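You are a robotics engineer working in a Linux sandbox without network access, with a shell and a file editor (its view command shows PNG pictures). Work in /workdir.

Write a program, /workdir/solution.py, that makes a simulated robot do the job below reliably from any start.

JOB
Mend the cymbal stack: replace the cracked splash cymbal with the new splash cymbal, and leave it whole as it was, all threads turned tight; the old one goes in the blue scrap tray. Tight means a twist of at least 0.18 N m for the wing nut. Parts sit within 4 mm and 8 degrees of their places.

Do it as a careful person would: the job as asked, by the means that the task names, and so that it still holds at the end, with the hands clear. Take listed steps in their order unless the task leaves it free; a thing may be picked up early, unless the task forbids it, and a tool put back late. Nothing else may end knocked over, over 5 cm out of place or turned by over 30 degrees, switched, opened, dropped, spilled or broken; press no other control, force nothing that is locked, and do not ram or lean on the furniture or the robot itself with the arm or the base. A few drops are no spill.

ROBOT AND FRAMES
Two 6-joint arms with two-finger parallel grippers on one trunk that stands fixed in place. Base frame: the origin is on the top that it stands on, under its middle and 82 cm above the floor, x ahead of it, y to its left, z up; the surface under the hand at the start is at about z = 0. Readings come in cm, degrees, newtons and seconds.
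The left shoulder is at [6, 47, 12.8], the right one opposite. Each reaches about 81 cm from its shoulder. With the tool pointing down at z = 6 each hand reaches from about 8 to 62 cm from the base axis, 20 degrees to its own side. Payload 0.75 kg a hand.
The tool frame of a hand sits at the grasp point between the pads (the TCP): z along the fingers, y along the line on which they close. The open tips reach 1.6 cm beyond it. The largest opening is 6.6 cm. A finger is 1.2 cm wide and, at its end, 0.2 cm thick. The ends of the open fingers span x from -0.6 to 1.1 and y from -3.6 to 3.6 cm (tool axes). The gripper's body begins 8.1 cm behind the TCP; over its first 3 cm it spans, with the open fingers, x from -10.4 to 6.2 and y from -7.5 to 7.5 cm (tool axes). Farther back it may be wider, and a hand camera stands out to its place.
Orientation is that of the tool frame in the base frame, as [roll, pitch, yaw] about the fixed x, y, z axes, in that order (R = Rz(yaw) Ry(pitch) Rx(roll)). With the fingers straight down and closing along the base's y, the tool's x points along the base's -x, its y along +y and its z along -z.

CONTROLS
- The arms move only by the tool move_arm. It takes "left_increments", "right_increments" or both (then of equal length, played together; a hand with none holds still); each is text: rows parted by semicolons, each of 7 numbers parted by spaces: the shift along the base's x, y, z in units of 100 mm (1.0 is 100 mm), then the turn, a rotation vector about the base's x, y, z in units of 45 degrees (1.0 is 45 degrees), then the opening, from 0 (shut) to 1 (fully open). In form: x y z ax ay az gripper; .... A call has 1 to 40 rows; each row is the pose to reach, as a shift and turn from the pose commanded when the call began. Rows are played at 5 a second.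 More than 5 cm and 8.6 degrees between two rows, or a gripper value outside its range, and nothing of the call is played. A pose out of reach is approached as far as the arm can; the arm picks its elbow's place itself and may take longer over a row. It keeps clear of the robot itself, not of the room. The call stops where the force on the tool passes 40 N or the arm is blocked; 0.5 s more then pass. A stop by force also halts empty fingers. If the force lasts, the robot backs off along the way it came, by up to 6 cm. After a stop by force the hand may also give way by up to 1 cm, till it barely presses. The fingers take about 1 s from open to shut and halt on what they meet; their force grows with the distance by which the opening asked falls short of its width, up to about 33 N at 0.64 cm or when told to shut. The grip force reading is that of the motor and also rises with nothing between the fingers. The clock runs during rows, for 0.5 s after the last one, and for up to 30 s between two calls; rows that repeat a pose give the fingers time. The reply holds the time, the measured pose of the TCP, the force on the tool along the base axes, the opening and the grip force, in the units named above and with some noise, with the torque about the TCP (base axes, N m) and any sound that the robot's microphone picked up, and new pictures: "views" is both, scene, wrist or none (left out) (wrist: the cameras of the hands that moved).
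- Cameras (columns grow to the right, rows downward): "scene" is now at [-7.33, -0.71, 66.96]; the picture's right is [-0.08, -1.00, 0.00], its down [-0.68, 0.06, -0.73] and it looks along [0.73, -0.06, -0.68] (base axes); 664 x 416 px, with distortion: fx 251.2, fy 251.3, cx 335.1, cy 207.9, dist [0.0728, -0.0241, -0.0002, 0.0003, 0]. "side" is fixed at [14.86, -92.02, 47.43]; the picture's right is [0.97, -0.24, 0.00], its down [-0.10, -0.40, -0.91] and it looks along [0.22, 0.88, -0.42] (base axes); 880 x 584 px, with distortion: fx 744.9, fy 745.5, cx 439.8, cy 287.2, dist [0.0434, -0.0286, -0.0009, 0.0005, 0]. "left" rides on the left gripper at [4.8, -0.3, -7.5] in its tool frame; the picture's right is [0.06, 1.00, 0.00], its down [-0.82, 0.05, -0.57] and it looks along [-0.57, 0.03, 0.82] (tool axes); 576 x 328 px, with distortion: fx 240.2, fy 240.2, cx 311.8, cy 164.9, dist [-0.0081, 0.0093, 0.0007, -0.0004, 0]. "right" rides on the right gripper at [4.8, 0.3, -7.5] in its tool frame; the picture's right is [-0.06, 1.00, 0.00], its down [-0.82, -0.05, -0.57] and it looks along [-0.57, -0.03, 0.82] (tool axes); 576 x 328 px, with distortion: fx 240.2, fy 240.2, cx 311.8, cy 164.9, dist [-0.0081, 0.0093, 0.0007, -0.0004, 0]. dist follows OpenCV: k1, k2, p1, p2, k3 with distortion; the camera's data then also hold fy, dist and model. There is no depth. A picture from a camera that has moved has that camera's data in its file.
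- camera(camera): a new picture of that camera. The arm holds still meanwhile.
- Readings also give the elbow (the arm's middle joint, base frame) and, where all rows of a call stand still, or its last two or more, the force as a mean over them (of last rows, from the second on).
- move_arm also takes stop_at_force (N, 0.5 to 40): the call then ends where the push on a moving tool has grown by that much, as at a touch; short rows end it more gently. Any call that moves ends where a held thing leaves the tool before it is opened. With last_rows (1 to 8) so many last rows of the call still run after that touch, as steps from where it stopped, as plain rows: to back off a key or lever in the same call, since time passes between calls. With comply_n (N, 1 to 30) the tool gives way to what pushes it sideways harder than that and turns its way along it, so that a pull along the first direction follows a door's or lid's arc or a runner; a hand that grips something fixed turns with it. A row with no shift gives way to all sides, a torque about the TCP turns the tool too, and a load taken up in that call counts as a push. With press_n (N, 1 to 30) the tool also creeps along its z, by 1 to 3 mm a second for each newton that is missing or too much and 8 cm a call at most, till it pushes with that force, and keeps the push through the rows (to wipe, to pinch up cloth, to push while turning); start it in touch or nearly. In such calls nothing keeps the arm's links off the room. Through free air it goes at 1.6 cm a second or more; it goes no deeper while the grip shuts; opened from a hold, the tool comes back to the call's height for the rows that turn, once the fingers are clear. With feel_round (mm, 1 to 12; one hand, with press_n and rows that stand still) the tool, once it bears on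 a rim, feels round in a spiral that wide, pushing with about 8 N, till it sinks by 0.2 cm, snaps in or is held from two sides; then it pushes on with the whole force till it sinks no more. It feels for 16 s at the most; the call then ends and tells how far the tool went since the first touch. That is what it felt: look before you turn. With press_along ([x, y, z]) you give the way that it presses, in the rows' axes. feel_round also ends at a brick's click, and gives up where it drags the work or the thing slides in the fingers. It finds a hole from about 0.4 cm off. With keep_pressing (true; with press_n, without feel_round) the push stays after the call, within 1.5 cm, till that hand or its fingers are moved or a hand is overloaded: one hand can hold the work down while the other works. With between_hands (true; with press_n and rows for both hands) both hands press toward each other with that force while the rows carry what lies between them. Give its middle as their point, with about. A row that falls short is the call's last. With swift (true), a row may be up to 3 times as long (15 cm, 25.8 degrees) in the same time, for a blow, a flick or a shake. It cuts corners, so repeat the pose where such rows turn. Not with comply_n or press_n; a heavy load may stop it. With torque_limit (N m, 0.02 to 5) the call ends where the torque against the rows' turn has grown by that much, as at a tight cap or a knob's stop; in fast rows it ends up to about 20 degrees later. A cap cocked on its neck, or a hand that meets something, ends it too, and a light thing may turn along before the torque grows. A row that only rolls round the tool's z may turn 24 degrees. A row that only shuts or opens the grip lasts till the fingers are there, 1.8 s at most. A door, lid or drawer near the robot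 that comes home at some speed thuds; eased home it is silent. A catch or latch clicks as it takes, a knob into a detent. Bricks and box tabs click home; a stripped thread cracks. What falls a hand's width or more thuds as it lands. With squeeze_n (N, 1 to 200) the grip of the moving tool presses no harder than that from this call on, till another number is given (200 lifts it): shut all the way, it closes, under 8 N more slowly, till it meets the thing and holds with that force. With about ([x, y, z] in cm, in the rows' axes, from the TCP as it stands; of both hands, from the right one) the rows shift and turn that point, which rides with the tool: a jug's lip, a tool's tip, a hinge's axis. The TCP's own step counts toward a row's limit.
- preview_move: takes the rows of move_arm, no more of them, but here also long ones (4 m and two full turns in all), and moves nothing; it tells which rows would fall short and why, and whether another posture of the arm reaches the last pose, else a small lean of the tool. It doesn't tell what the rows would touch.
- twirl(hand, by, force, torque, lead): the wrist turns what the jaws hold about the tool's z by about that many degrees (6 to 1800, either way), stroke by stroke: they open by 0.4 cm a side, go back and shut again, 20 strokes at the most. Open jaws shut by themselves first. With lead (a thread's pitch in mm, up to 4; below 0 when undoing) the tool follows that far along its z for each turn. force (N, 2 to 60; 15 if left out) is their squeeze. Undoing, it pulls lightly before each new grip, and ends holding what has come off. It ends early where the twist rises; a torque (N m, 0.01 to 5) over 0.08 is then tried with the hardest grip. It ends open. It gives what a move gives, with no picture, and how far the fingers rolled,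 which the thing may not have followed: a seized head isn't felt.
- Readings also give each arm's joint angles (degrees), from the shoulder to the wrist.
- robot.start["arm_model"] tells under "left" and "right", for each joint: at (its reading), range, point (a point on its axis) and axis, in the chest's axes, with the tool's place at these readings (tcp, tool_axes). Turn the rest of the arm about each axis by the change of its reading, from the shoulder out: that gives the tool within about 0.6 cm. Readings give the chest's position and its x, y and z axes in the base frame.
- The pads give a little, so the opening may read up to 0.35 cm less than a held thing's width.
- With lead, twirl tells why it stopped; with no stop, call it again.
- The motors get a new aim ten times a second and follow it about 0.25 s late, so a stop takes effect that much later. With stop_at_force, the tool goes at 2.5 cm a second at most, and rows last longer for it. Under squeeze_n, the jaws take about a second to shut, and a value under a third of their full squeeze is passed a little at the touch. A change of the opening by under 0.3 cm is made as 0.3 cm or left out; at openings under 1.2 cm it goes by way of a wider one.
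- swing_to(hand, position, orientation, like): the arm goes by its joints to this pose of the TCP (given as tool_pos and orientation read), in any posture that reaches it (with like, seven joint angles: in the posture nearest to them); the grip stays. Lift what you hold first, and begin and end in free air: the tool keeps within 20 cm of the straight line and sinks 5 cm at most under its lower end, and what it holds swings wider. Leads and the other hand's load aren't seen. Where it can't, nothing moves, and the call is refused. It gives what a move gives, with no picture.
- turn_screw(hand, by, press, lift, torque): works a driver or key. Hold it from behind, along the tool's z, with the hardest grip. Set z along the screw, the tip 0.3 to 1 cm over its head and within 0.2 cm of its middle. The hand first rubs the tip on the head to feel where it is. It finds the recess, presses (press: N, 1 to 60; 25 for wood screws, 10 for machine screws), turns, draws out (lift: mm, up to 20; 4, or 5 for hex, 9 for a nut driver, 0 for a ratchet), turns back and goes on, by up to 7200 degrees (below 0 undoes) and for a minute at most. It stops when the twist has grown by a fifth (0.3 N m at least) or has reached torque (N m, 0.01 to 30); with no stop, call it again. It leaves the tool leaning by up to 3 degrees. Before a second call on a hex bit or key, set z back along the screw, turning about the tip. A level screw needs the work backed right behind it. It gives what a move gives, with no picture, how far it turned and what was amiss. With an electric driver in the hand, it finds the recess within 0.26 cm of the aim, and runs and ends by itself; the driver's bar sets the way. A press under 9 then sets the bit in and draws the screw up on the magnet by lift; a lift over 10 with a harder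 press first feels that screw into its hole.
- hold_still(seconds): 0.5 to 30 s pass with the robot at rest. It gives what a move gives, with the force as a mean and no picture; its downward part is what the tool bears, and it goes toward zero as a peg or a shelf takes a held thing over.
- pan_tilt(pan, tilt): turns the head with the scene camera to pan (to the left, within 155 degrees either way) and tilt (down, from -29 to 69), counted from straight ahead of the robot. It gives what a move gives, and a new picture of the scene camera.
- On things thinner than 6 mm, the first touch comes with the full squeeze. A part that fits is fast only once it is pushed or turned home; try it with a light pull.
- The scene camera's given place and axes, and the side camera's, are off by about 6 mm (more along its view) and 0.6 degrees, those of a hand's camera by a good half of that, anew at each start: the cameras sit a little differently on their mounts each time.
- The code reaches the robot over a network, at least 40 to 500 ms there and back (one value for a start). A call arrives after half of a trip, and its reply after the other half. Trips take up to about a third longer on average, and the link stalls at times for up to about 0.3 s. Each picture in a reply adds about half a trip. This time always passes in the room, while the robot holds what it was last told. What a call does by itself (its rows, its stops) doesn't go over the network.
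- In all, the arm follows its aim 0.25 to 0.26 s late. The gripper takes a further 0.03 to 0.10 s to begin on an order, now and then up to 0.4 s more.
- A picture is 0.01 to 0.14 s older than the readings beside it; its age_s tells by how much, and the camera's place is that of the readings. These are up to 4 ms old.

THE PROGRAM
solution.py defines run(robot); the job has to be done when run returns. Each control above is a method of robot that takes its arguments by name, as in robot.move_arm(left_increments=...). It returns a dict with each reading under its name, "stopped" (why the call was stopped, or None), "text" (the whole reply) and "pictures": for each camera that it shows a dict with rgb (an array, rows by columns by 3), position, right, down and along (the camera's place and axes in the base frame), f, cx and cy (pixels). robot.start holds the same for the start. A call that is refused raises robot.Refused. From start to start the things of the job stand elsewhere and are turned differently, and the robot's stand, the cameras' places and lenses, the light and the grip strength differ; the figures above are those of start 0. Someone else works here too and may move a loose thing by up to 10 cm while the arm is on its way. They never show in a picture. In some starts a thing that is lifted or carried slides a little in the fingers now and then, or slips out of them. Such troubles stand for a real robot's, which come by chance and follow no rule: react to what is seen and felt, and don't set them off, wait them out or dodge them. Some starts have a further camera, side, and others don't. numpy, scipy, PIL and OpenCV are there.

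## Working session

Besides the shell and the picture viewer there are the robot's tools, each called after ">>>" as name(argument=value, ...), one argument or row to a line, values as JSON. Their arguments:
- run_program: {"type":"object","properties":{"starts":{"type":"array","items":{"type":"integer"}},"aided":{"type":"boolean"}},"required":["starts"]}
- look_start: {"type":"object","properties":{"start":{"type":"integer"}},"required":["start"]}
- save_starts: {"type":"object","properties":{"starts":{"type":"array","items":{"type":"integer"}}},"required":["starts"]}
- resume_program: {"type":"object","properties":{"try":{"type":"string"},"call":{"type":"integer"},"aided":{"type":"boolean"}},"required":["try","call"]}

Start 0 reads:
time_s: 0.0
left_tool_pos: [28.76, 2.19, 25.89]
left_orientation: [179.8, -0.2, 179.7]
left_ft_force: [0.2, -1.3, 0.5]
left_ft_torque: [0.0, 0.0, 0.03]
left_gripper_width: 6.59
left_gripper_force: 0.1
left_joint angles: [63.1, 39.7, 0.0, 23.0, 0.1, 117.6, 62.7]
left_elbow: [16.68, 25.9, 32.1]
right_tool_pos: [35.45, -27.82, 27.86]
right_orientation: [-179.7, -0.6, -179.7]
right_ft_force: [-0.2, -0.9, 0.0]
right_ft_torque: [0.04, -0.08, 0.02]
right_gripper_width: 6.59
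right_gripper_force: 0.0
right_joint angles: [33.0, -0.3, 0.0, 80.7, 0.1, 100.3, 32.7]
right_elbow: [10.91, -43.8, 42.8]
chest position: [-0.01, 0.01, 12.79]
chest axes: [[1.0, 0.0004, 0.0], [-0.0004, 1.0, 0.0], [0.0, 0.0, 1.0]]
head pan, tilt: [-4.7, 43.2]
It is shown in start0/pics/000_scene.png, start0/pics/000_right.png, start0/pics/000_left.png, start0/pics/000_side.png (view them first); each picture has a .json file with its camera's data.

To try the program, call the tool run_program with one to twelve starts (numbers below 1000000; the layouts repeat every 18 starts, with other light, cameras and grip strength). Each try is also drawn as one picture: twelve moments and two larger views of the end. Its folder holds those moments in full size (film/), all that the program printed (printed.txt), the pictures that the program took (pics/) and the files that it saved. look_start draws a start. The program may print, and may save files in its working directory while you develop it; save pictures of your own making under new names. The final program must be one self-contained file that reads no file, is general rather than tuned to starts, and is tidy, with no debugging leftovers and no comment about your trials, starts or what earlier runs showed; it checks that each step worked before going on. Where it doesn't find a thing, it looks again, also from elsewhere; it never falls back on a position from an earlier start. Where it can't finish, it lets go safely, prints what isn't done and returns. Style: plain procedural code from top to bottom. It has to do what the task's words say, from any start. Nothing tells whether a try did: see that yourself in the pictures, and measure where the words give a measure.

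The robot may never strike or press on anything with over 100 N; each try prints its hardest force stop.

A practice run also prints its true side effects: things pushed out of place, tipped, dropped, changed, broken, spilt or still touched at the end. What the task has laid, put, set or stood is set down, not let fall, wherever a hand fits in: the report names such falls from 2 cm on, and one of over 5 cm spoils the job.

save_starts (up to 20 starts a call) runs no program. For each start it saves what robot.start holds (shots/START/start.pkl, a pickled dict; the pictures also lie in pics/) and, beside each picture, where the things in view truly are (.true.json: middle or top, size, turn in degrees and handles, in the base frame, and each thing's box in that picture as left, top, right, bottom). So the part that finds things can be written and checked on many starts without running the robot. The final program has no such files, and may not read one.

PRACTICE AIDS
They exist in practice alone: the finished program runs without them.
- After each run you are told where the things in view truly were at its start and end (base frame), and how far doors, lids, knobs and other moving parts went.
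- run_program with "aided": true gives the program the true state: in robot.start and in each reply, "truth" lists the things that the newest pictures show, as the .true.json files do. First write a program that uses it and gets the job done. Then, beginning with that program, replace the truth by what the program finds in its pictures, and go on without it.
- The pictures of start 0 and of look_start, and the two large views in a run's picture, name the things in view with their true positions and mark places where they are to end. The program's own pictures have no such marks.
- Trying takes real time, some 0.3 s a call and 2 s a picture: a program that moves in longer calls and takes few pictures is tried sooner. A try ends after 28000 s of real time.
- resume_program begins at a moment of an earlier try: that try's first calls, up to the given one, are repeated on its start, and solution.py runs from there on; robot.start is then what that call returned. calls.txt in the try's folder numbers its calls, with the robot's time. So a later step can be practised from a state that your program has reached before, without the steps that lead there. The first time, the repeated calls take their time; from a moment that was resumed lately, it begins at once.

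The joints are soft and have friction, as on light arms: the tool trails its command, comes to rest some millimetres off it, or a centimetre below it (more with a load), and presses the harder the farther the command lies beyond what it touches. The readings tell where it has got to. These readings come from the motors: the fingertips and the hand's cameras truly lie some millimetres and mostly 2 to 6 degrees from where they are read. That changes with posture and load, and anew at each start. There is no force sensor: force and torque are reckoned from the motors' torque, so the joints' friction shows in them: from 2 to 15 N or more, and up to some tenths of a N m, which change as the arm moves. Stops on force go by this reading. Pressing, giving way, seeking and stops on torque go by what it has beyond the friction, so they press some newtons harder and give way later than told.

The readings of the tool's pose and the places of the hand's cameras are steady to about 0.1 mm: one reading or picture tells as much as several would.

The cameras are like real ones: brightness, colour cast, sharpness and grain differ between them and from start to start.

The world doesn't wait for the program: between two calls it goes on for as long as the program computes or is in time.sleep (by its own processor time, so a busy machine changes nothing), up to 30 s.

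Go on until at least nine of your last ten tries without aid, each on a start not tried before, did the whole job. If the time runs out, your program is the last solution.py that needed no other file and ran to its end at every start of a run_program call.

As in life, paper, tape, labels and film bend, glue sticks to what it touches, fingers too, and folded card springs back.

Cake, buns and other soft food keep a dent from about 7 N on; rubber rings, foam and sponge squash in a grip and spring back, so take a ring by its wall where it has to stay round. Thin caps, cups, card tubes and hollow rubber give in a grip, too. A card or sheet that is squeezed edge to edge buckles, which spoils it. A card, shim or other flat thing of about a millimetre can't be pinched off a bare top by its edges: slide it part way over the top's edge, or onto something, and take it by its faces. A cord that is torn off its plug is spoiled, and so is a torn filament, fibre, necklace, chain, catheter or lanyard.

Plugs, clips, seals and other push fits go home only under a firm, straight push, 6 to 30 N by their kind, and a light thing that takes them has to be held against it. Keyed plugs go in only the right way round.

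```bash
cd /workdir; ls -laR . | head -50; cat start0/pics/*.json | head -150
```

```text
.:
total 16
drwxr-xr-x  4 agent agent 4096 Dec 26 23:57 .
drwxr-xr-x 22 root  root  4096 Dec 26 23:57 ..
drwxr-xr-x  2 agent agent 4096 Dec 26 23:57 pics
drwxr-xr-x  3 agent agent 4096 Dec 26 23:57 start0

./pics:
total 8
drwxr-xr-x 2 agent agent 4096 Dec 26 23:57 .
drwxr-xr-x 4 agent agent 4096 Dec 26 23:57 ..

./start0:
total 12
drwxr-xr-x 3 agent agent 4096 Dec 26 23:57 .
drwxr-xr-x 4 agent agent 4096 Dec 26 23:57 ..
drwxr-xr-x 2 agent agent 4096 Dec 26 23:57 pics

./start0/pics:
total 1652
drwxr-xr-x 2 agent agent   4096 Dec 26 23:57 .
drwxr-xr-x 3 agent agent   4096 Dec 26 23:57 ..
-rw-r--r-- 1 agent agent    272 Jan  1  1970 000_left.json
-rw-r--r-- 1 agent agent 238290 Jan  1  1970 000_left.png
-rw-r--r-- 1 agent agent    275 Jan  1  1970 000_right.json
-rw-r--r-- 1 agent agent 232531 Jan  1  1970 000_right.png
-rw-r--r-- 1 agent agent    275 Jan  1  1970 000_scene.json
-rw-r--r-- 1 agent agent 391304 Jan  1  1970 000_scene.png
-rw-r--r-- 1 agent agent    275 Jan  1  1970 000_side.json
-rw-r--r-- 1 agent agent 798568 Jan  1  1970 000_side.png
{"position": [24.04, 1.85, 33.31], "right": [-0.0536, 0.9986, 0.003], "down": [0.8188, 0.0422, 0.5726], "along": [0.5717, 0.0331, -0.8198], "f": 240.2, "cx": 311.8, "cy": 164.9, "fy": 240.2, "dist": [-0.0081, 0.0093, 0.0007, -0.0004, 0], "model": "radial", "age_s": 0.049}{"position": [30.77, -27.48, 35.41], "right": [0.0555, 0.9984, -0.0076], "down": [0.823, -0.0414, 0.5666], "along": [0.5654, -0.0377, -0.824], "f": 240.2, "cx": 311.8, "cy": 164.9, "fy": 240.2, "dist": [-0.0081, 0.0093, 0.0007, -0.0004, 0], "model": "radial", "age_s": 0.042}{"position": [-7.33, -0.71, 66.96], "right": [-0.0813, -0.9967, 0.0], "down": [-0.6819, 0.0556, -0.7293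], "along": [0.7269, -0.0593, -0.6842], "f": 251.2, "cx": 335.1, "cy": 207.9, "fy": 251.3, "dist": [0.0728, -0.0241, -0.0002, 0.0003, 0], "model": "radial", "age_s": 0.027}{"position": [14.86, -92.02, 47.43], "right": [0.9715, -0.2369, 0.0], "down": [-0.0984, -0.4036, -0.9096], "along": [0.2155, 0.8837, -0.4154], "f": 744.9, "cx": 439.8, "cy": 287.2, "fy": 745.5, "dist": [0.0434, -0.0286, -0.0009, 0.0005, 0], "model": "radial", "age_s": 0.047}
```

View /workdir/start0/pics/000_scene.png

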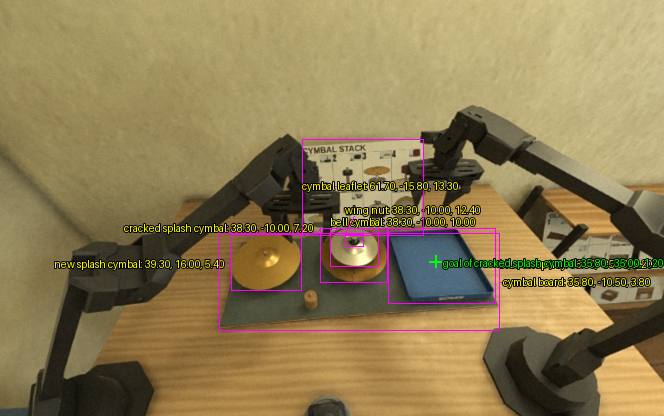

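View /workdir/start0/pics/000_side.png

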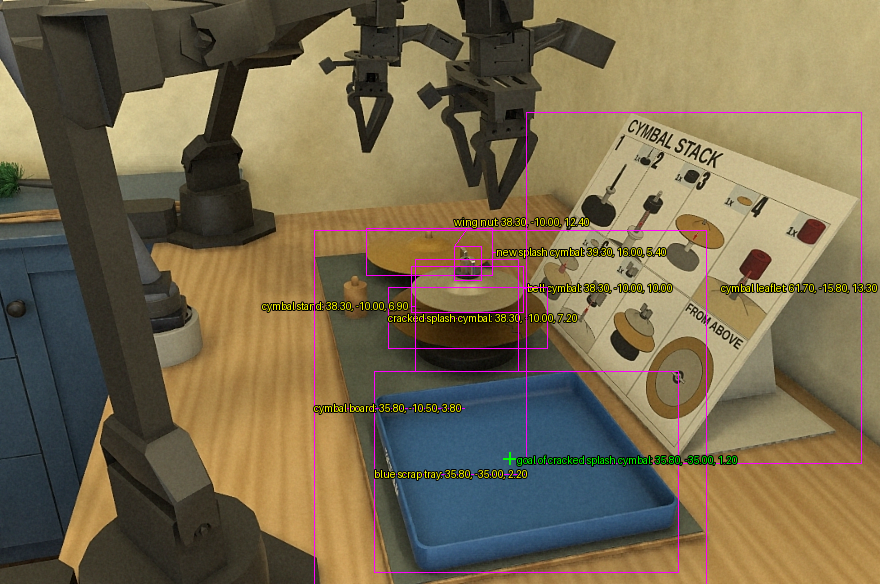

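View /workdir/start0/pics/000_left.png

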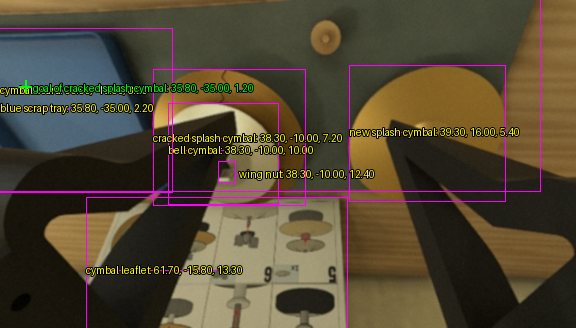

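View /workdir/start0/pics/000_right.png

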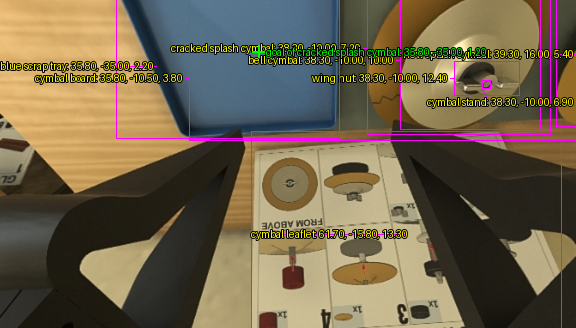

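>>> save_starts(
  starts=[0,1,2,3,4,5,6,7,8,9,10,11,12,13,14,15,16,17],
)

```text
shots/0: start.pkl, pics/000_scene.true.json, pics/000_right.true.json, pics/000_left.true.json, pics/000_side.true.json
shots/1: start.pkl, pics/000_scene.true.json, pics/000_right.true.json, pics/000_left.true.json, pics/000_side.true.json
shots/2: start.pkl, pics/000_scene.true.json, pics/000_right.true.json, pics/000_left.true.json, pics/000_side.true.json
shots/3: start.pkl, pics/000_scene.true.json, pics/000_right.true.json, pics/000_left.true.json, pics/000_side.true.json
shots/4: start.pkl, pics/000_scene.true.json, pics/000_right.true.json, pics/000_left.true.json, pics/000_side.true.json
shots/5: start.pkl, pics/000_scene.true.json, pics/000_right.true.json, pics/000_left.true.json, pics/000_side.true.json
shots/6: start.pkl, pics/000_scene.true.json, pics/000_right.true.json, pics/000_left.true.json, pics/000_side.true.json
shots/7: start.pkl, pics/000_scene.true.json, pics/000_right.true.json, pics/000_left.true.json, pics/000_side.true.json
shots/8: start.pkl, pics/000_scene.true.json, pics/000_right.true.json, pics/000_left.true.json, pics/000_side.true.json
shots/9: start.pkl, pics/000_scene.true.json, pics/000_right.true.json, pics/000_left.true.json, pics/000_side.true.json
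shots/10: start.pkl, pics/000_scene.true.json, pics/000_right.true.json, pics/000_left.true.json, pics/000_side.true.json
shots/11: start.pkl, pics/000_scene.true.json, pics/000_right.true.json, pics/000_left.true.json, pics/000_side.true.json
shots/12: start.pkl, pics/000_scene.true.json, pics/000_right.true.json, pics/000_left.true.json, pics/000_side.true.json
shots/13: start.pkl, pics/000_scene.true.json, pics/000_right.true.json, pics/000_left.true.json, pics/000_side.true.json
shots/14: start.pkl, pics/000_scene.true.json, pics/000_right.true.json, pics/000_left.true.json, pics/000_side.true.json
shots/15: start.pkl, pics/000_scene.true.json, pics/000_right.true.json, pics/000_left.true.json, pics/000_side.true.json
shots/16: start.pkl, pics/000_scene.true.json, pics/000_right.true.json, pics/000_left.true.json, pics/000_side.true.json
shots/17: start.pkl, pics/000_scene.true.json, pics/000_right.true.json, pics/000_left.true.json, pics/000_side.true.json
```

```bash
cd /workdir; nproc; free -g; python3 -c "import sys, numpy, scipy, cv2, PIL; print(sys.version, numpy.__version__, scipy.__version__, cv2.__version__)"; pip list 2>/dev/null
```

```text
2
               total        used        free      shared  buff/cache   available
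Mem:               3           0           3           0           0           3
Swap:              0           0           0
3.13.15 (main, Aug  5 2026, 12:25:43) [GCC 15.3.0] 2.3.5 1.16.1 4.12.0
```

```bash
cd /workdir; ls shots/0 shots/0/pics; cat shots/0/pics/000_scene.true.json; echo; python3 -c "
import pickle
d=pickle.load(open('shots/0/start.pkl','rb'))
for k,v in d.items():
    if k=='pictures':
        for c,p in v.items(): print(c,{a:(b if a!='rgb' else b.shape) for a,b in p.items()})
    else: print(k,':',v)
"
```

```text
shots/0:
pics
start.pkl

shots/0/pics:
000_left.json
000_left.png
000_left.true.json
000_right.json
000_right.png
000_right.true.json
000_scene.json
000_scene.png
000_scene.true.json
000_side.json
000_side.png
000_side.true.json
{"time_s": 0.0, "things": [{"name": "new splash cymbal", "centre": [39.3, 16.0, 5.4], "size": [20.0, 20.0, 2.3], "yaw": -90.0, "tilt": 0, "foot_top_z": [4.2, 6.5], "box": [231, 234, 301, 290]}, {"name": "bell cymbal", "centre": [38.3, -10.0, 10.0], "size": [14.0, 14.0, 1.9], "yaw": -90.0, "tilt": 0, "foot_top_z": [9.1, 11.0], "box": [330, 228, 378, 266]}, {"name": "wing nut", "centre": [38.3, -10.0, 12.4], "size": [5.2, 3.2, 2.8], "yaw": -90.0, "tilt": 0, "foot_top_z": [11.0, 13.8], "box": [345, 234, 363, 246]}, {"name": "cracked splash cymbal", "centre": [38.3, -10.0, 7.2], "size": [20.0, 20.0, 2.3], "yaw": -90.0, "tilt": 0, "foot_top_z": [6.1, 8.4], "box": [320, 228, 387, 282]}, {"name": "scrap", "top": [35.8, -35.0, 1.2], "size": [22.9, 22.9], "yaw": -90.0}, {"name": "blue scrap tray", "centre": [35.8, -35.0, 2.2], "size": [23.5, 23.5, 2.8], "yaw": -90.0, "tilt": 0, "foot_top_z": [0.8, 3.6], "box": [388, 228, 495, 303]}, {"name": "cymbal stand", "centre": [38.3, -10.0, 6.9], "size": [13.2, 13.2, 12.2], "yaw": -90.0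, "tilt": 0, "foot_top_z": [0.8, 13.0]}, {"name": "cymbal board", "centre": [35.8, -10.5, 3.8], "size": [74.0, 28.0, 7.5], "yaw": -90.0, "tilt": 0, "foot_top_z": [0.0, 7.5], "box": [219, 233, 499, 330]}, {"name": "cymbal leaflet", "centre": [61.7, -15.8, 13.3], "size": [42.0, 19.3, 26.5], "yaw": -88.0, "tilt": 0, "foot_top_z": [0.0, 26.5], "box": [302, 139, 423, 235]}]}
stopped : None
text : time_s: 0.0
left_tool_pos: [28.76, 2.19, 25.89]
left_orientation: [179.8, -0.2, 179.7]
left_ft_force: [0.2, -1.3, 0.5]
left_ft_torque: [0.0, 0.0, 0.03]
left_gripper_width: 6.59
left_gripper_force: 0.1
left_joint angles: [63.1, 39.7, 0.0, 23.0, 0.1, 117.6, 62.7]
left_elbow: [16.68, 25.9, 32.1]
right_tool_pos: [35.45, -27.82, 27.86]
right_orientation: [-179.7, -0.6, -179.7]
right_ft_force: [-0.2, -0.9, 0.0]
right_ft_torque: [0.04, -0.08, 0.02]
right_gripper_width: 6.59
right_gripper_force: 0.0
right_joint angles: [33.0, -0.3, 0.0, 80.7, 0.1, 100.3, 32.7]
right_elbow: [10.91, -43.8, 42.8]
chest position: [-0.01, 0.01, 12.79]
chest axes: [[1.0, 0.0004, 0.0], [-0.0004, 1.0, 0.0], [0.0, 0.0, 1.0]]
head pan, tilt: [-4.7, 43.2]
time_s : 0.0
left_tool_pos : [28.76, 2.19, 25.89]
left_orientation : [179.8, -0.2, 179.7]
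left_ft_force : [0.2, -1.3, 0.5]
left_ft_torque : [0.0, 0.0, 0.03]
left_gripper_width : 6.59
left_gripper_force : 0.1
left_joint angles : [63.1, 39.7, 0.0, 23.0, 0.1, 117.6, 62.7]
left_elbow : [16.68, 25.9, 32.1]
right_tool_pos : [35.45, -27.82, 27.86]
right_orientation : [-179.7, -0.6, -179.7]
right_ft_force : [-0.2, -0.9, 0.0]
right_ft_torque : [0.04, -0.08, 0.02]
right_gripper_width : 6.59
right_gripper_force : 0.0
right_joint angles : [33.0, -0.3, 0.0, 80.7, 0.1, 100.3, 32.7]
right_elbow : [10.91, -43.8, 42.8]
chest position : [-0.01, 0.01, 12.79]
chest axes : [[1.0, 0.0004, 0.0], [-0.0004, 1.0, 0.0], [0.0, 0.0, 1.0]]
head pan, tilt : [-4.7, 43.2]
scene {'position': array([-7.33, -0.71, 66.96]), 'right': array([-0.0813, -0.9967,  0.    ]), 'down': array([-0.6819,  0.0556, -0.7293]), 'along': array([ 0.7269, -0.0593, -0.6842]), 'f': 251.2, 'cx': 335.1, 'cy': 207.9, 'fy': 251.3, 'dist': array([ 0.0728, -0.0241, -0.0002,  0.0003,  0.    ]), 'model': 'radial', 'age_s': 0.027, 'rgb': (416, 664, 3)}
right {'position': array([ 30.77, -27.48,  35.41]), 'right': array([ 0.0555,  0.9984, -0.0076]), 'down': array([ 0.823 , -0.0414,  0.5666]), 'along': array([ 0.5654, -0.0377, -0.824 ]), 'f': 240.2, 'cx': 311.8, 'cy': 164.9, 'fy': 240.2, 'dist': array([-0.0081,  0.0093,  0.0007, -0.0004,  0.    ]), 'model': 'radial', 'age_s': 0.042, 'rgb': (328, 576, 3)}
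left {'position': array([24.04,  1.85, 33.31]), 'right': array([-0.0536,  0.9986,  0.003 ]), 'down': array([0.8188, 0.0422, 0.5726]), 'along': array([ 0.5717,  0.0331, -0.8198]), 'f': 240.2, 'cx': 311.8, 'cy': 164.9, 'fy': 240.2, 'dist': array([-0.0081,  0.0093,  0.0007, -0.0004,  0.    ]), 'model': 'radial', 'age_s': 0.049, 'rgb': (328, 576, 3)}
side {'position': array([ 14.86, -92.02,  47.43]), 'right': array([ 0.9715, -0.2369,  0.    ]), 'down': array([-0.0984, -0.4036, -0.9096]), 'along': array([ 0.2155,  0.8837, -0.4154]), 'f': 744.9, 'cx': 439.8, 'cy': 287.2, 'fy': 745.5, 'dist': array([ 0.0434, -0.0286, -0.0009,  0.0005,  0.    ]), 'model': 'radial', 'age_s': 0.047, 'rgb': (584, 880, 3)}
arm_model : {'left': {'at': [63.05, 39.66, 0.0, 23.04, 0.13, 117.63, 62.73], 'range': [[-175.0, 175.0], [-104.0, 70.0], [0.0, 0.0], [2.0, 178.0], [-175.0, 175.0], [-105.0, 126.0], [-175.0, 175.0]], 'point': [[6.0, 47.0, -4.8], [6.0, 47.0, 0.0], [6.0, 47.0, 0.0], [16.76, 25.85, 19.3], [24.81, 10.0, 28.47], [28.84, 2.08, 33.06], [28.79, 2.13, 22.58]], 'axis': [[0.0, 0.0, -1.0], [0.8914, 0.4532, 0.0], [0.0, 0.0, 0.0], [0.8914, 0.4532, 0.0], [-0.4027, 0.7921, -0.4587], [0.8919, 0.4523, -0.002], [0.0043, -0.0042, 1.0]], 'slides': [False, False, False, False, False, False, False], 'tcp': [28.76, 2.17, 13.08], 'tool_axes': [[-1.0, 0.0058, 0.0035], [0.0058, 1.0, 0.0042], [-0.0035, 0.0042, -1.0]]}, 'right': {'at': [33.04, -0.29, 0.0, 80.71, 0.1, 100.34, 32.74], 'range': [[-175.0, 175.0], [-104.0, 70.0], [0.0, 0.0], [2.0, 178.0], [-175.0, 175.0], [-105.0, 126.0], [-175.0, 175.0]], 'point': [[6.0, -47.0, -4.8], [6.0, -47.0, 0.0], [6.0, -47.0, 0.0], [10.86, -43.84, 30.03], [27.39, -33.08, 33.36], [35.66, -27.71, 35.03], [35.53, -27.77, 24.56]], 'axis': [[0.0, 0.0, 1.0], [-0.5452, 0.8383, 0.0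], [0.0, 0.0, 0.0], [-0.5452, 0.8383, 0.0], [0.8266, 0.5376, 0.1665], [-0.5455, 0.8381, 0.0017], [-0.012, -0.0058, -0.9999]], 'slides': [False, False, False, False, False, False, False], 'tcp': [35.43, -27.82, 15.06], 'tool_axes': [[-0.9999, -0.0048, 0.0112], [-0.0048, 1.0, -0.0058], [-0.0112, -0.0058, -0.9999]]}}
```

```bash
cd /workdir; cat > tools_montage.py <<'E'
import sys, cv2, numpy as np
def montage(files, cols, out, scale=1.0, labels=None):
    ims=[cv2.imread(f) if isinstance(f,str) else f for f in files]
    ims=[cv2.resize(i,None,fx=scale,fy=scale,interpolation=cv2.INTER_AREA if scale<1 else cv2.INTER_CUBIC) for i in ims]
    h=max(i.shape[0] for i in ims); w=max(i.shape[1] for i in ims)
    rows=(len(ims)+cols-1)//cols
    M=np.zeros((rows*h,cols*w,3),np.uint8)
    for k,i in enumerate(ims):
        r,c=divmod(k,cols); M[r*h:r*h+i.shape[0],c*w:c*w+i.shape[1]]=i
        t=labels[k] if labels else (files[k] if isinstance(files[k],str) else str(k))
        cv2.putText(M,str(t)[-40:],(c*w+3,r*h+14),cv2.FONT_HERSHEY_SIMPLEX,0.45,(0,0,255),1)
    cv2.imwrite(out,M)
if __name__=='__main__':
    montage(sys.argv[4:],int(sys.argv[2]),sys.argv[1],float(sys.argv[3]))
E
mkdir -p v; python3 tools_montage.py v/sc1.png 3 1 shots/{0,1,2,3,4,5,6,7,8}/pics/000_scene.png;  python3 tools_montage.py v/sc2.png 3 1 shots/{9,10,11,12,13,14,15,16,17}/pics/000_scene.png
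```

```text
(no output)
```

View /workdir/v/sc1.png

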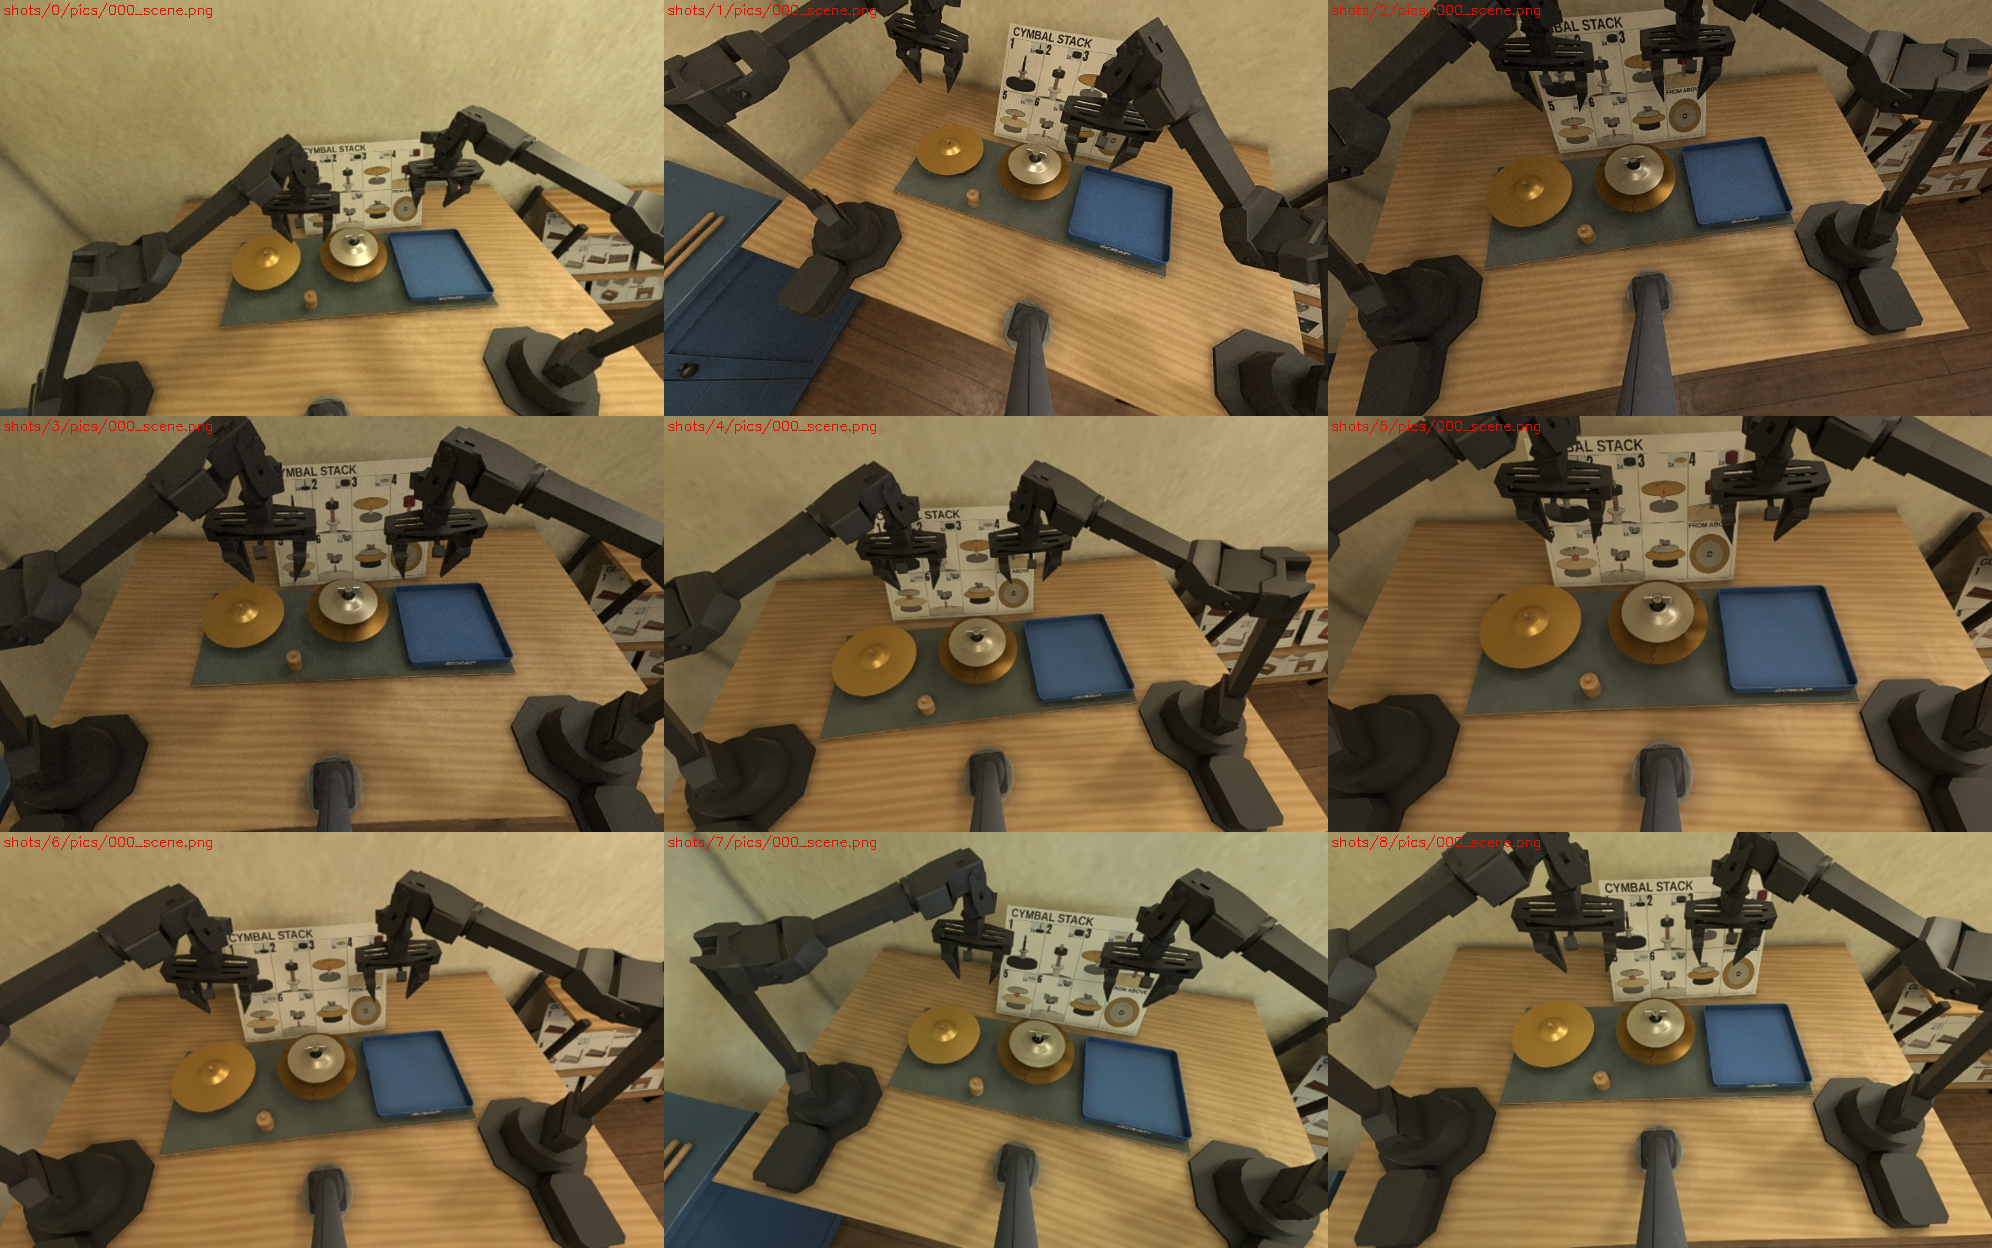

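View /workdir/v/sc2.png

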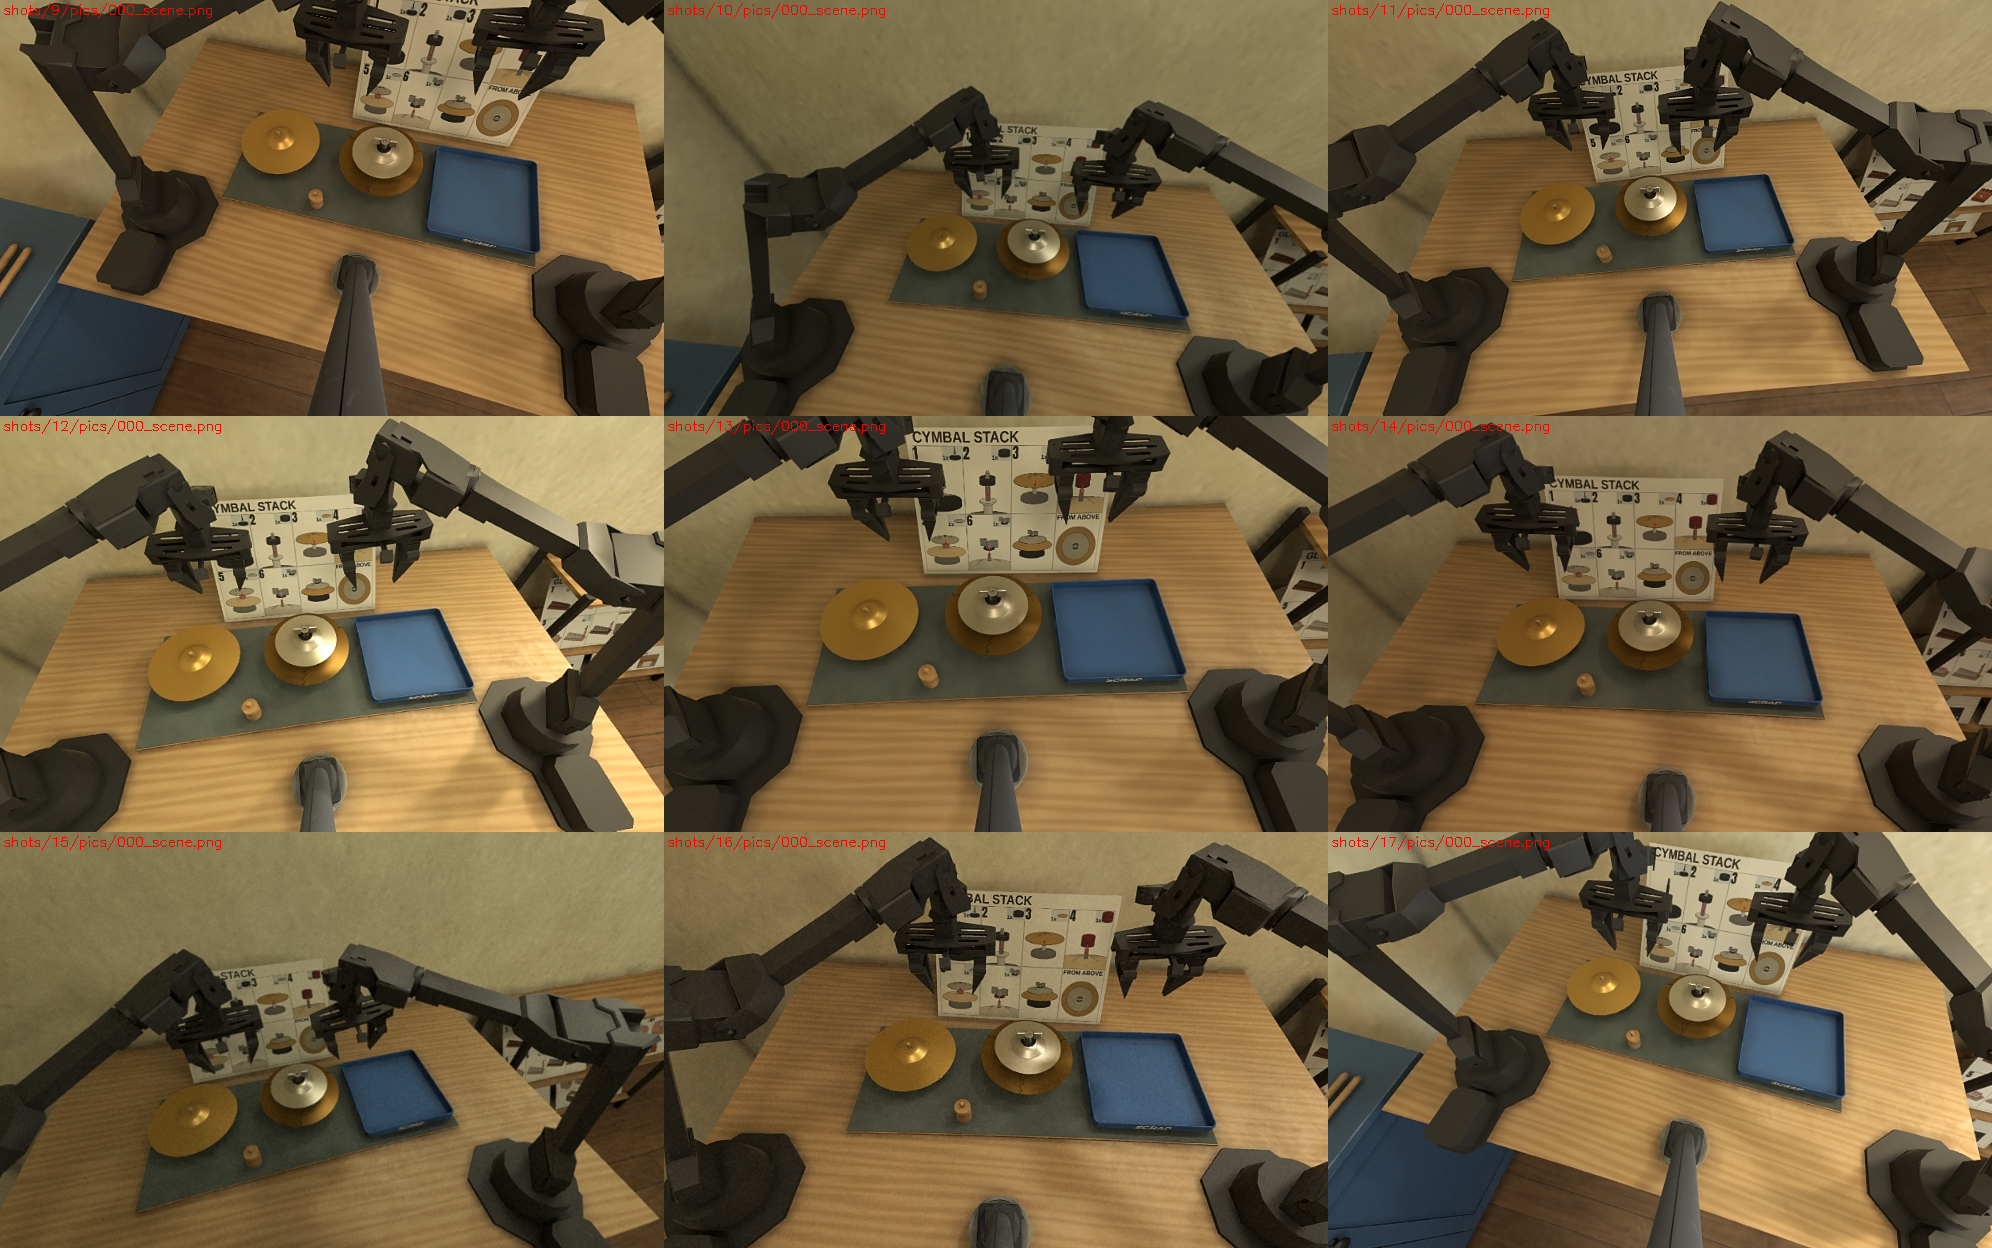

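```bash
cd /workdir; python3 -c "
import json,glob,pickle
for s in range(18):
    d=pickle.load(open(f'shots/{s}/start.pkl','rb'))
    T={}
    for f in glob.glob(f'shots/{s}/pics/*.true.json'):
        for t in json.load(open(f))['things']: T[t['name']]=t
    print(s, d['left_tool_pos'], d['right_tool_pos'], d['pictures']['scene']['position'], d['head pan, tilt'], d['arm_model']['left']['point'][1], [(k,v['rgb'].shape[:2],v['f']) for k,v in d['pictures'].items()])
    for n,t in sorted(T.items()):
        print('    ',n,t.get('centre',t.get('top')),t['size'],t['yaw'],t.get('foot_top_z'))
" > v/all.txt; head -c 9000 v/all.txt
```

```text
0 [28.76, 2.19, 25.89] [35.45, -27.82, 27.86] [-7.33 -0.71 66.96] [-4.7, 43.2] [6.0, 47.0, 0.0] [('scene', (416, 664), 251.2), ('right', (328, 576), 240.2), ('left', (328, 576), 240.2), ('side', (584, 880), 744.9)]
     bell cymbal [38.3, -10.0, 10.0] [14.0, 14.0, 1.9] -90.0 [9.1, 11.0]
     blue scrap tray [35.8, -35.0, 2.2] [23.5, 23.5, 2.8] -90.0 [0.8, 3.6]
     cracked splash cymbal [38.3, -10.0, 7.2] [20.0, 20.0, 2.3] -90.0 [6.1, 8.4]
     cymbal board [35.8, -10.5, 3.8] [74.0, 28.0, 7.5] -90.0 [0.0, 7.5]
     cymbal leaflet [61.7, -15.8, 13.3] [42.0, 19.3, 26.5] -88.0 [0.0, 26.5]
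     cymbal stand [38.3, -10.0, 6.9] [13.2, 13.2, 12.2] -90.0 [0.8, 13.0]
     new splash cymbal [39.3, 16.0, 5.4] [20.0, 20.0, 2.3] -90.0 [4.2, 6.5]
     scrap [35.8, -35.0, 1.2] [22.9, 22.9] -90.0 None
     wing nut [38.3, -10.0, 12.4] [5.2, 3.2, 2.8] -90.0 [11.0, 13.8]
1 [36.1, 33.86, 28.58] [28.87, -1.93, 25.56] [-9.34  2.4  64.78] [19.9, 58.9] [6.0, 47.0, 0.0] [('scene', (416, 664), 269.9), ('right', (328, 576), 240.2), ('left', (328, 576), 240.2), ('side', (584, 880), 719.1)]
     bell cymbal [38.3, 10.0, 10.0] [14.0, 14.0, 1.9] -90.0 [9.1, 11.0]
     blue scrap tray [35.8, -15.0, 2.2] [23.5, 23.5, 2.8] -90.0 [0.8, 3.6]
     cracked splash cymbal [38.3, 10.0, 7.2] [20.0, 20.0, 2.3] -90.0 [6.1, 8.4]
     cymbal board [35.8, 9.5, 3.8] [74.0, 28.0, 7.5] -90.0 [0.0, 7.5]
     cymbal leaflet [62.7, 6.3, 13.3] [42.0, 19.3, 26.5] -89.0 [0.0, 26.5]
     cymbal stand [38.3, 10.0, 6.9] [13.2, 13.2, 12.2] -90.0 [0.8, 13.0]
     new splash cymbal [39.3, 36.0, 5.4] [20.0, 20.0, 2.3] -90.0 [4.2, 6.5]
     scrap [35.8, -15.0, 1.2] [22.9, 22.9] -90.0 None
     wing nut [38.3, 10.0, 12.4] [5.2, 3.2, 2.8] -90.0 [11.0, 13.8]
2 [33.44, 11.21, 25.58] [33.46, -11.31, 25.65] [-9.55 -0.94 64.24] [-8.2, 63.5] [6.0, 47.0, 0.0] [('scene', (416, 664), 272.4), ('right', (328, 576), 240.2), ('left', (328, 576), 240.2), ('side', (584, 880), 783.1)]
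     bell cymbal [28.3, 0.0, 10.0] [14.0, 14.0, 1.9] -90.0 [9.1, 11.0]
     blue scrap tray [25.8, -25.0, 2.2] [23.5, 23.5, 2.8] -90.0 [0.8, 3.6]
     cracked splash cymbal [28.3, 0.0, 7.2] [20.0, 20.0, 2.3] -90.0 [6.1, 8.4]
     cymbal board [25.8, -0.5, 3.8] [74.0, 28.0, 7.5] -90.0 [0.0, 7.5]
     cymbal leaflet [52.1, -0.6, 13.3] [42.0, 19.3, 26.5] -90.0 [0.0, 26.5]
     cymbal stand [28.3, 0.0, 6.9] [13.2, 13.2, 12.2] -90.0 [0.8, 13.0]
     new splash cymbal [29.3, 26.0, 5.4] [20.0, 20.0, 2.3] -90.0 [4.2, 6.5]
     scrap [25.8, -25.0, 1.2] [22.9, 22.9] -90.0 None
     wing nut [28.3, 0.0, 12.4] [5.2, 3.2, 2.8] -90.0 [11.0, 13.8]
3 [27.58, 8.46, 29.56] [30.79, -17.22, 25.69] [-8.39 -0.38 65.38] [-2.9, 54.3] [6.0, 47.0, 0.0] [('scene', (416, 664), 304.4), ('right', (328, 576), 240.2), ('left', (328, 576), 240.2), ('side', (584, 880), 783.1)]
     bell cymbal [38.3, -5.0, 10.0] [14.0, 14.0, 1.9] -90.0 [9.1, 11.0]
     blue scrap tray [35.8, -30.0, 2.2] [23.5, 23.5, 2.8] -90.0 [0.8, 3.6]
     cracked splash cymbal [38.3, -5.0, 7.2] [20.0, 20.0, 2.3] -90.0 [6.1, 8.4]
     cymbal board [35.8, -5.5, 3.8] [74.0, 28.0, 7.5] -90.0 [0.0, 7.5]
     cymbal leaflet [62.1, -7.3, 13.3] [42.0, 19.3, 26.5] -88.0 [0.0, 26.5]
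     cymbal stand [38.3, -5.0, 6.9] [13.2, 13.2, 12.2] -90.0 [0.8, 13.0]
     new splash cymbal [39.3, 21.0, 5.4] [20.0, 20.0, 2.3] -90.0 [4.2, 6.5]
     scrap [35.8, -30.0, 1.2] [22.9, 22.9] -90.0 None
     wing nut [38.3, -5.0, 12.4] [5.2, 3.2, 2.8] -90.0 [11.0, 13.8]
4 [33.31, 11.6, 25.65] [32.96, -12.35, 25.67] [-8.23 -0.88 65.62] [-6.4, 52.5] [6.0, 47.0, 0.0] [('scene', (416, 664), 274.3), ('right', (328, 576), 240.2), ('left', (328, 576), 240.2), ('side', (584, 880), 783.1)]
     bell cymbal [28.3, 0.0, 10.0] [14.0, 14.0, 1.9] -90.0 [9.1, 11.0]
     blue scrap tray [25.8, -25.0, 2.2] [23.5, 23.5, 2.8] -90.0 [0.8, 3.6]
     cracked splash cymbal [28.3, 0.0, 7.2] [20.0, 20.0, 2.3] -90.0 [6.1, 8.4]
     cymbal board [25.8, -0.5, 3.8] [74.0, 28.0, 7.5] -90.0 [0.0, 7.5]
     cymbal leaflet [52.8, 3.2, 13.3] [42.0, 19.3, 26.5] -92.0 [0.0, 26.5]
     cymbal stand [28.3, 0.0, 6.9] [13.2, 13.2, 12.2] -90.0 [0.8, 13.0]
     new splash cymbal [29.3, 26.0, 5.4] [20.0, 20.0, 2.3] -90.0 [4.2, 6.5]
     scrap [25.8, -25.0, 1.2] [22.9, 22.9] -90.0 None
     wing nut [28.3, 0.0, 12.4] [5.2, 3.2, 2.8] -90.0 [11.0, 13.8]
5 [32.72, 13.21, 25.61] [31.49, -15.87, 25.74] [-8.92 -0.17 64.79] [-1.4, 58.9] [6.0, 47.0, 0.0] [('scene', (416, 664), 340.4), ('right', (328, 576), 240.2), ('left', (328, 576), 240.2), ('side', (584, 880), 783.1)]
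     bell cymbal [28.3, 0.0, 10.0] [14.0, 14.0, 1.9] -90.0 [9.1, 11.0]
     blue scrap tray [25.8, -25.0, 2.2] [23.5, 23.5, 2.8] -90.0 [0.8, 3.6]
     cracked splash cymbal [28.3, 0.0, 7.2] [20.0, 20.0, 2.3] -90.0 [6.1, 8.4]
     cymbal board [25.8, -0.5, 3.8] [74.0, 28.0, 7.5] -90.0 [0.0, 7.5]
     cymbal leaflet [51.4, 3.2, 13.3] [42.0, 19.3, 26.5] -89.0 [0.0, 26.5]
     cymbal stand [28.3, 0.0, 6.9] [13.2, 13.2, 12.2] -90.0 [0.8, 13.0]
     new splash cymbal [29.3, 26.0, 5.4] [20.0, 20.0, 2.3] -90.0 [4.2, 6.5]
     scrap [25.8, -25.0, 1.2] [22.9, 22.9] -90.0 None
     wing nut [28.3, 0.0, 12.4] [5.2, 3.2, 2.8] -90.0 [11.0, 13.8]
6 [31.19, 16.6, 25.69] [31.38, -16.08, 25.75] [-8.36 -0.88 65.46] [-6.5, 53.7] [6.0, 47.0, 0.0] [('scene', (416, 664), 269.6), ('right', (328, 576), 240.2), ('left', (328, 576), 240.2), ('side', (584, 880), 783.1)]
     bell cymbal [28.3, 0.0, 10.0] [14.0, 14.0, 1.9] -90.0 [9.1, 11.0]
     blue scrap tray [25.8, -25.0, 2.2] [23.5, 23.5, 2.8] -90.0 [0.8, 3.6]
     cracked splash cymbal [28.3, 0.0, 7.2] [20.0, 20.0, 2.3] -90.0 [6.1, 8.4]
     cymbal board [25.8, -0.5, 3.8] [74.0, 28.0, 7.5] -90.0 [0.0, 7.5]
     cymbal leaflet [51.3, -0.6, 13.3] [42.0, 19.3, 26.5] -89.0 [0.0, 26.5]
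     cymbal stand [28.3, 0.0, 6.9] [13.2, 13.2, 12.2] -90.0 [0.8, 13.0]
     new splash cymbal [29.3, 26.0, 5.4] [20.0, 20.0, 2.3] -90.0 [4.2, 6.5]
     scrap [25.8, -25.0, 1.2] [22.9, 22.9] -90.0 None
     wing nut [28.3, 0.0, 12.4] [5.2, 3.2, 2.8] -90.0 [11.0, 13.8]
7 [31.72, 15.34, 25.69] [31.82, -15.26, 25.69] [-8.82  1.63 65.07] [12.8, 56.7] [6.0, 47.0, 0.0] [('scene', (416, 664), 261.4), ('right', (328, 576), 240.2), ('left', (328, 576), 240.2), ('side', (584, 880), 783.1)]
     bell cymbal [28.3, 0.0, 10.0] [14.0, 14.0, 1.9] -90.0 [9.1, 11.0]
     blue scrap tray [25.8, -25.0, 2.2] [23.5, 23.5, 2.8] -90.0 [0.8, 3.6]
     cracked splash cymbal [28.3, 0.0, 7.2] [20.0, 20.0, 2.3] -90.0 [6.1, 8.4]
     cymbal board [25.8, -0.5, 3.8] [74.0, 28.0, 7.5] -90.0 [0.0, 7.5]
     cymbal leaflet [52.1, -7.0, 13.3] [42.0, 19.3, 26.5] -90.0 [0.0, 26.5]
     cymbal stand [28.3, 0.0, 6.9] [13.2, 13.2, 12.2] -90.0 [0.8, 13.0]
     new splash cymbal [29.3, 26.0, 5.4] [20.0, 20.0, 2.3] -90.0 [4.2, 6.5]
     scrap [25.8, -25.0, 1.2] [22.9, 22.9] -90.0 None
     wing nut [28.3, 0.0, 12.4] [5.2, 3.2, 2.8] -90.0 [11.0, 13.8]
8 [26.4, 11.69, 29.97] [32.78, -13.0, 25.65] [-8.98 -0.19 64.71] [-1.6, 59.5] [6.0, 47.0, 0.0] [('scene', (416, 664), 272.8), ('right', (328, 576), 240.2), ('left', (328, 576), 240.2), ('side', (584, 880), 736.6)]
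     bell cymbal [28.3, 0.0, 10.0] [14.0, 14.0, 1.9] -90.0 [9.1, 11.0]
     blue scrap tray [25.8, -25.0, 2.2] [23.5, 23.5, 2.8] -90.0 [0.8, 3.6]
     cracked splash cymbal [28.3, 0.0, 7.2] [20.0, 20.0, 2.3] -90.0 [6.1, 8.4]
     cymbal board [25.8, -0.5, 3.8] [74.0, 28.0, 7.5] -90.0 [0.0, 7.5]
     cymbal leaflet [52.1, -8.5, 13.3] [42.0, 19.3, 26.5] -87.0 [0.0, 26.5]
     cymbal stand [28.3, 0.0, 6.9] [13.2, 13.2, 12.2] -90.0 [0.8, 13.0]
     new splash cymbal [29.3, 26.0, 5.4] [20.0, 20.0, 2.3] -90.0 [4.2, 6.5]
     scrap [25.8, -25.0, 1.2] [22.9, 22.9] -90.0 None
     wing nut [28.3, 0.0, 12.4] [5.2, 3.2, 2.8] -90.0 [11.0, 13.8]
9 [27.21, 9.52, 29.09] [31.51, -15.83, 27.8] [-10.08   1.41  63.88] [13.4, 66.7] [6.0, 47.0, 0.0] [('scene', (416, 664), 278.9), ('right', (328, 576), 240.2), ('left', (328, 576), 240.2), ('side', (584, 880), 783.1)]
     bell cymbal [28.3, 0.0, 10.0] [14.0, 14.0, 1.9] -90.0 [9.1, 11.0]
     blue scrap tray [25.8, -25.0, 2.2] [23.5, 23.5, 2.8] -90.0 [0.8, 3.6]
     cracked splash cymbal [28.3, 0.0, 7.2] [20.0, 20.0, 2.3] -90.0 [6.1, 8.4]
     cymbal board [25.8, -0.5, 3.8] [74.0, 28.0, 7.5] -90.0 [0.0, 7.5]
     cymbal leaflet [53.1, -11.0, 13.3] [42.0, 19.3, 26.5] -91.0 [0.0, 26.5]
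     cymbal stand [28.3, 0.0, 6.9] [13.2, 13.2, 12.2] -90.0 [0.8, 13.0]
     new splash cymbal [29.3, 26.0, 5.4] [20.0, 20.0, 2.3] -90.0 [4.2, 6.5]
     scrap [25.8, -25.0, 1.2] [22.9, 22.9] -90.0 None
     wing nut [28.3, 0.0, 12.4] [5.2, 3.2, 2.8] -90.0 [11.0, 13.8]
10 [34.41, 7.76, 25.57] [31.02, -16.81, 25.68] [-7.77  0.77 66.24] [5.3, 48.1] [6.0, 47.0, 0.0] [('scene', (416, 664), 254.2), ('right', (328, 576), 240.2), ('left', (328, 576), 240.2), ('side', (584, 880), 783.1)]
     bell cymbal [33.3, -5.0, 10.0] [14.0, 14.0, 1.9] -90.0 [9.1, 11.0]
     blue scrap tray [30.8, -30.0, 2.2] [23.5, 23.5, 2.8] -90.0 [0.8, 3.6]
     cracked splash cymbal [33.3, -5.0, 7.2] [20.0, 20.0, 2.
```

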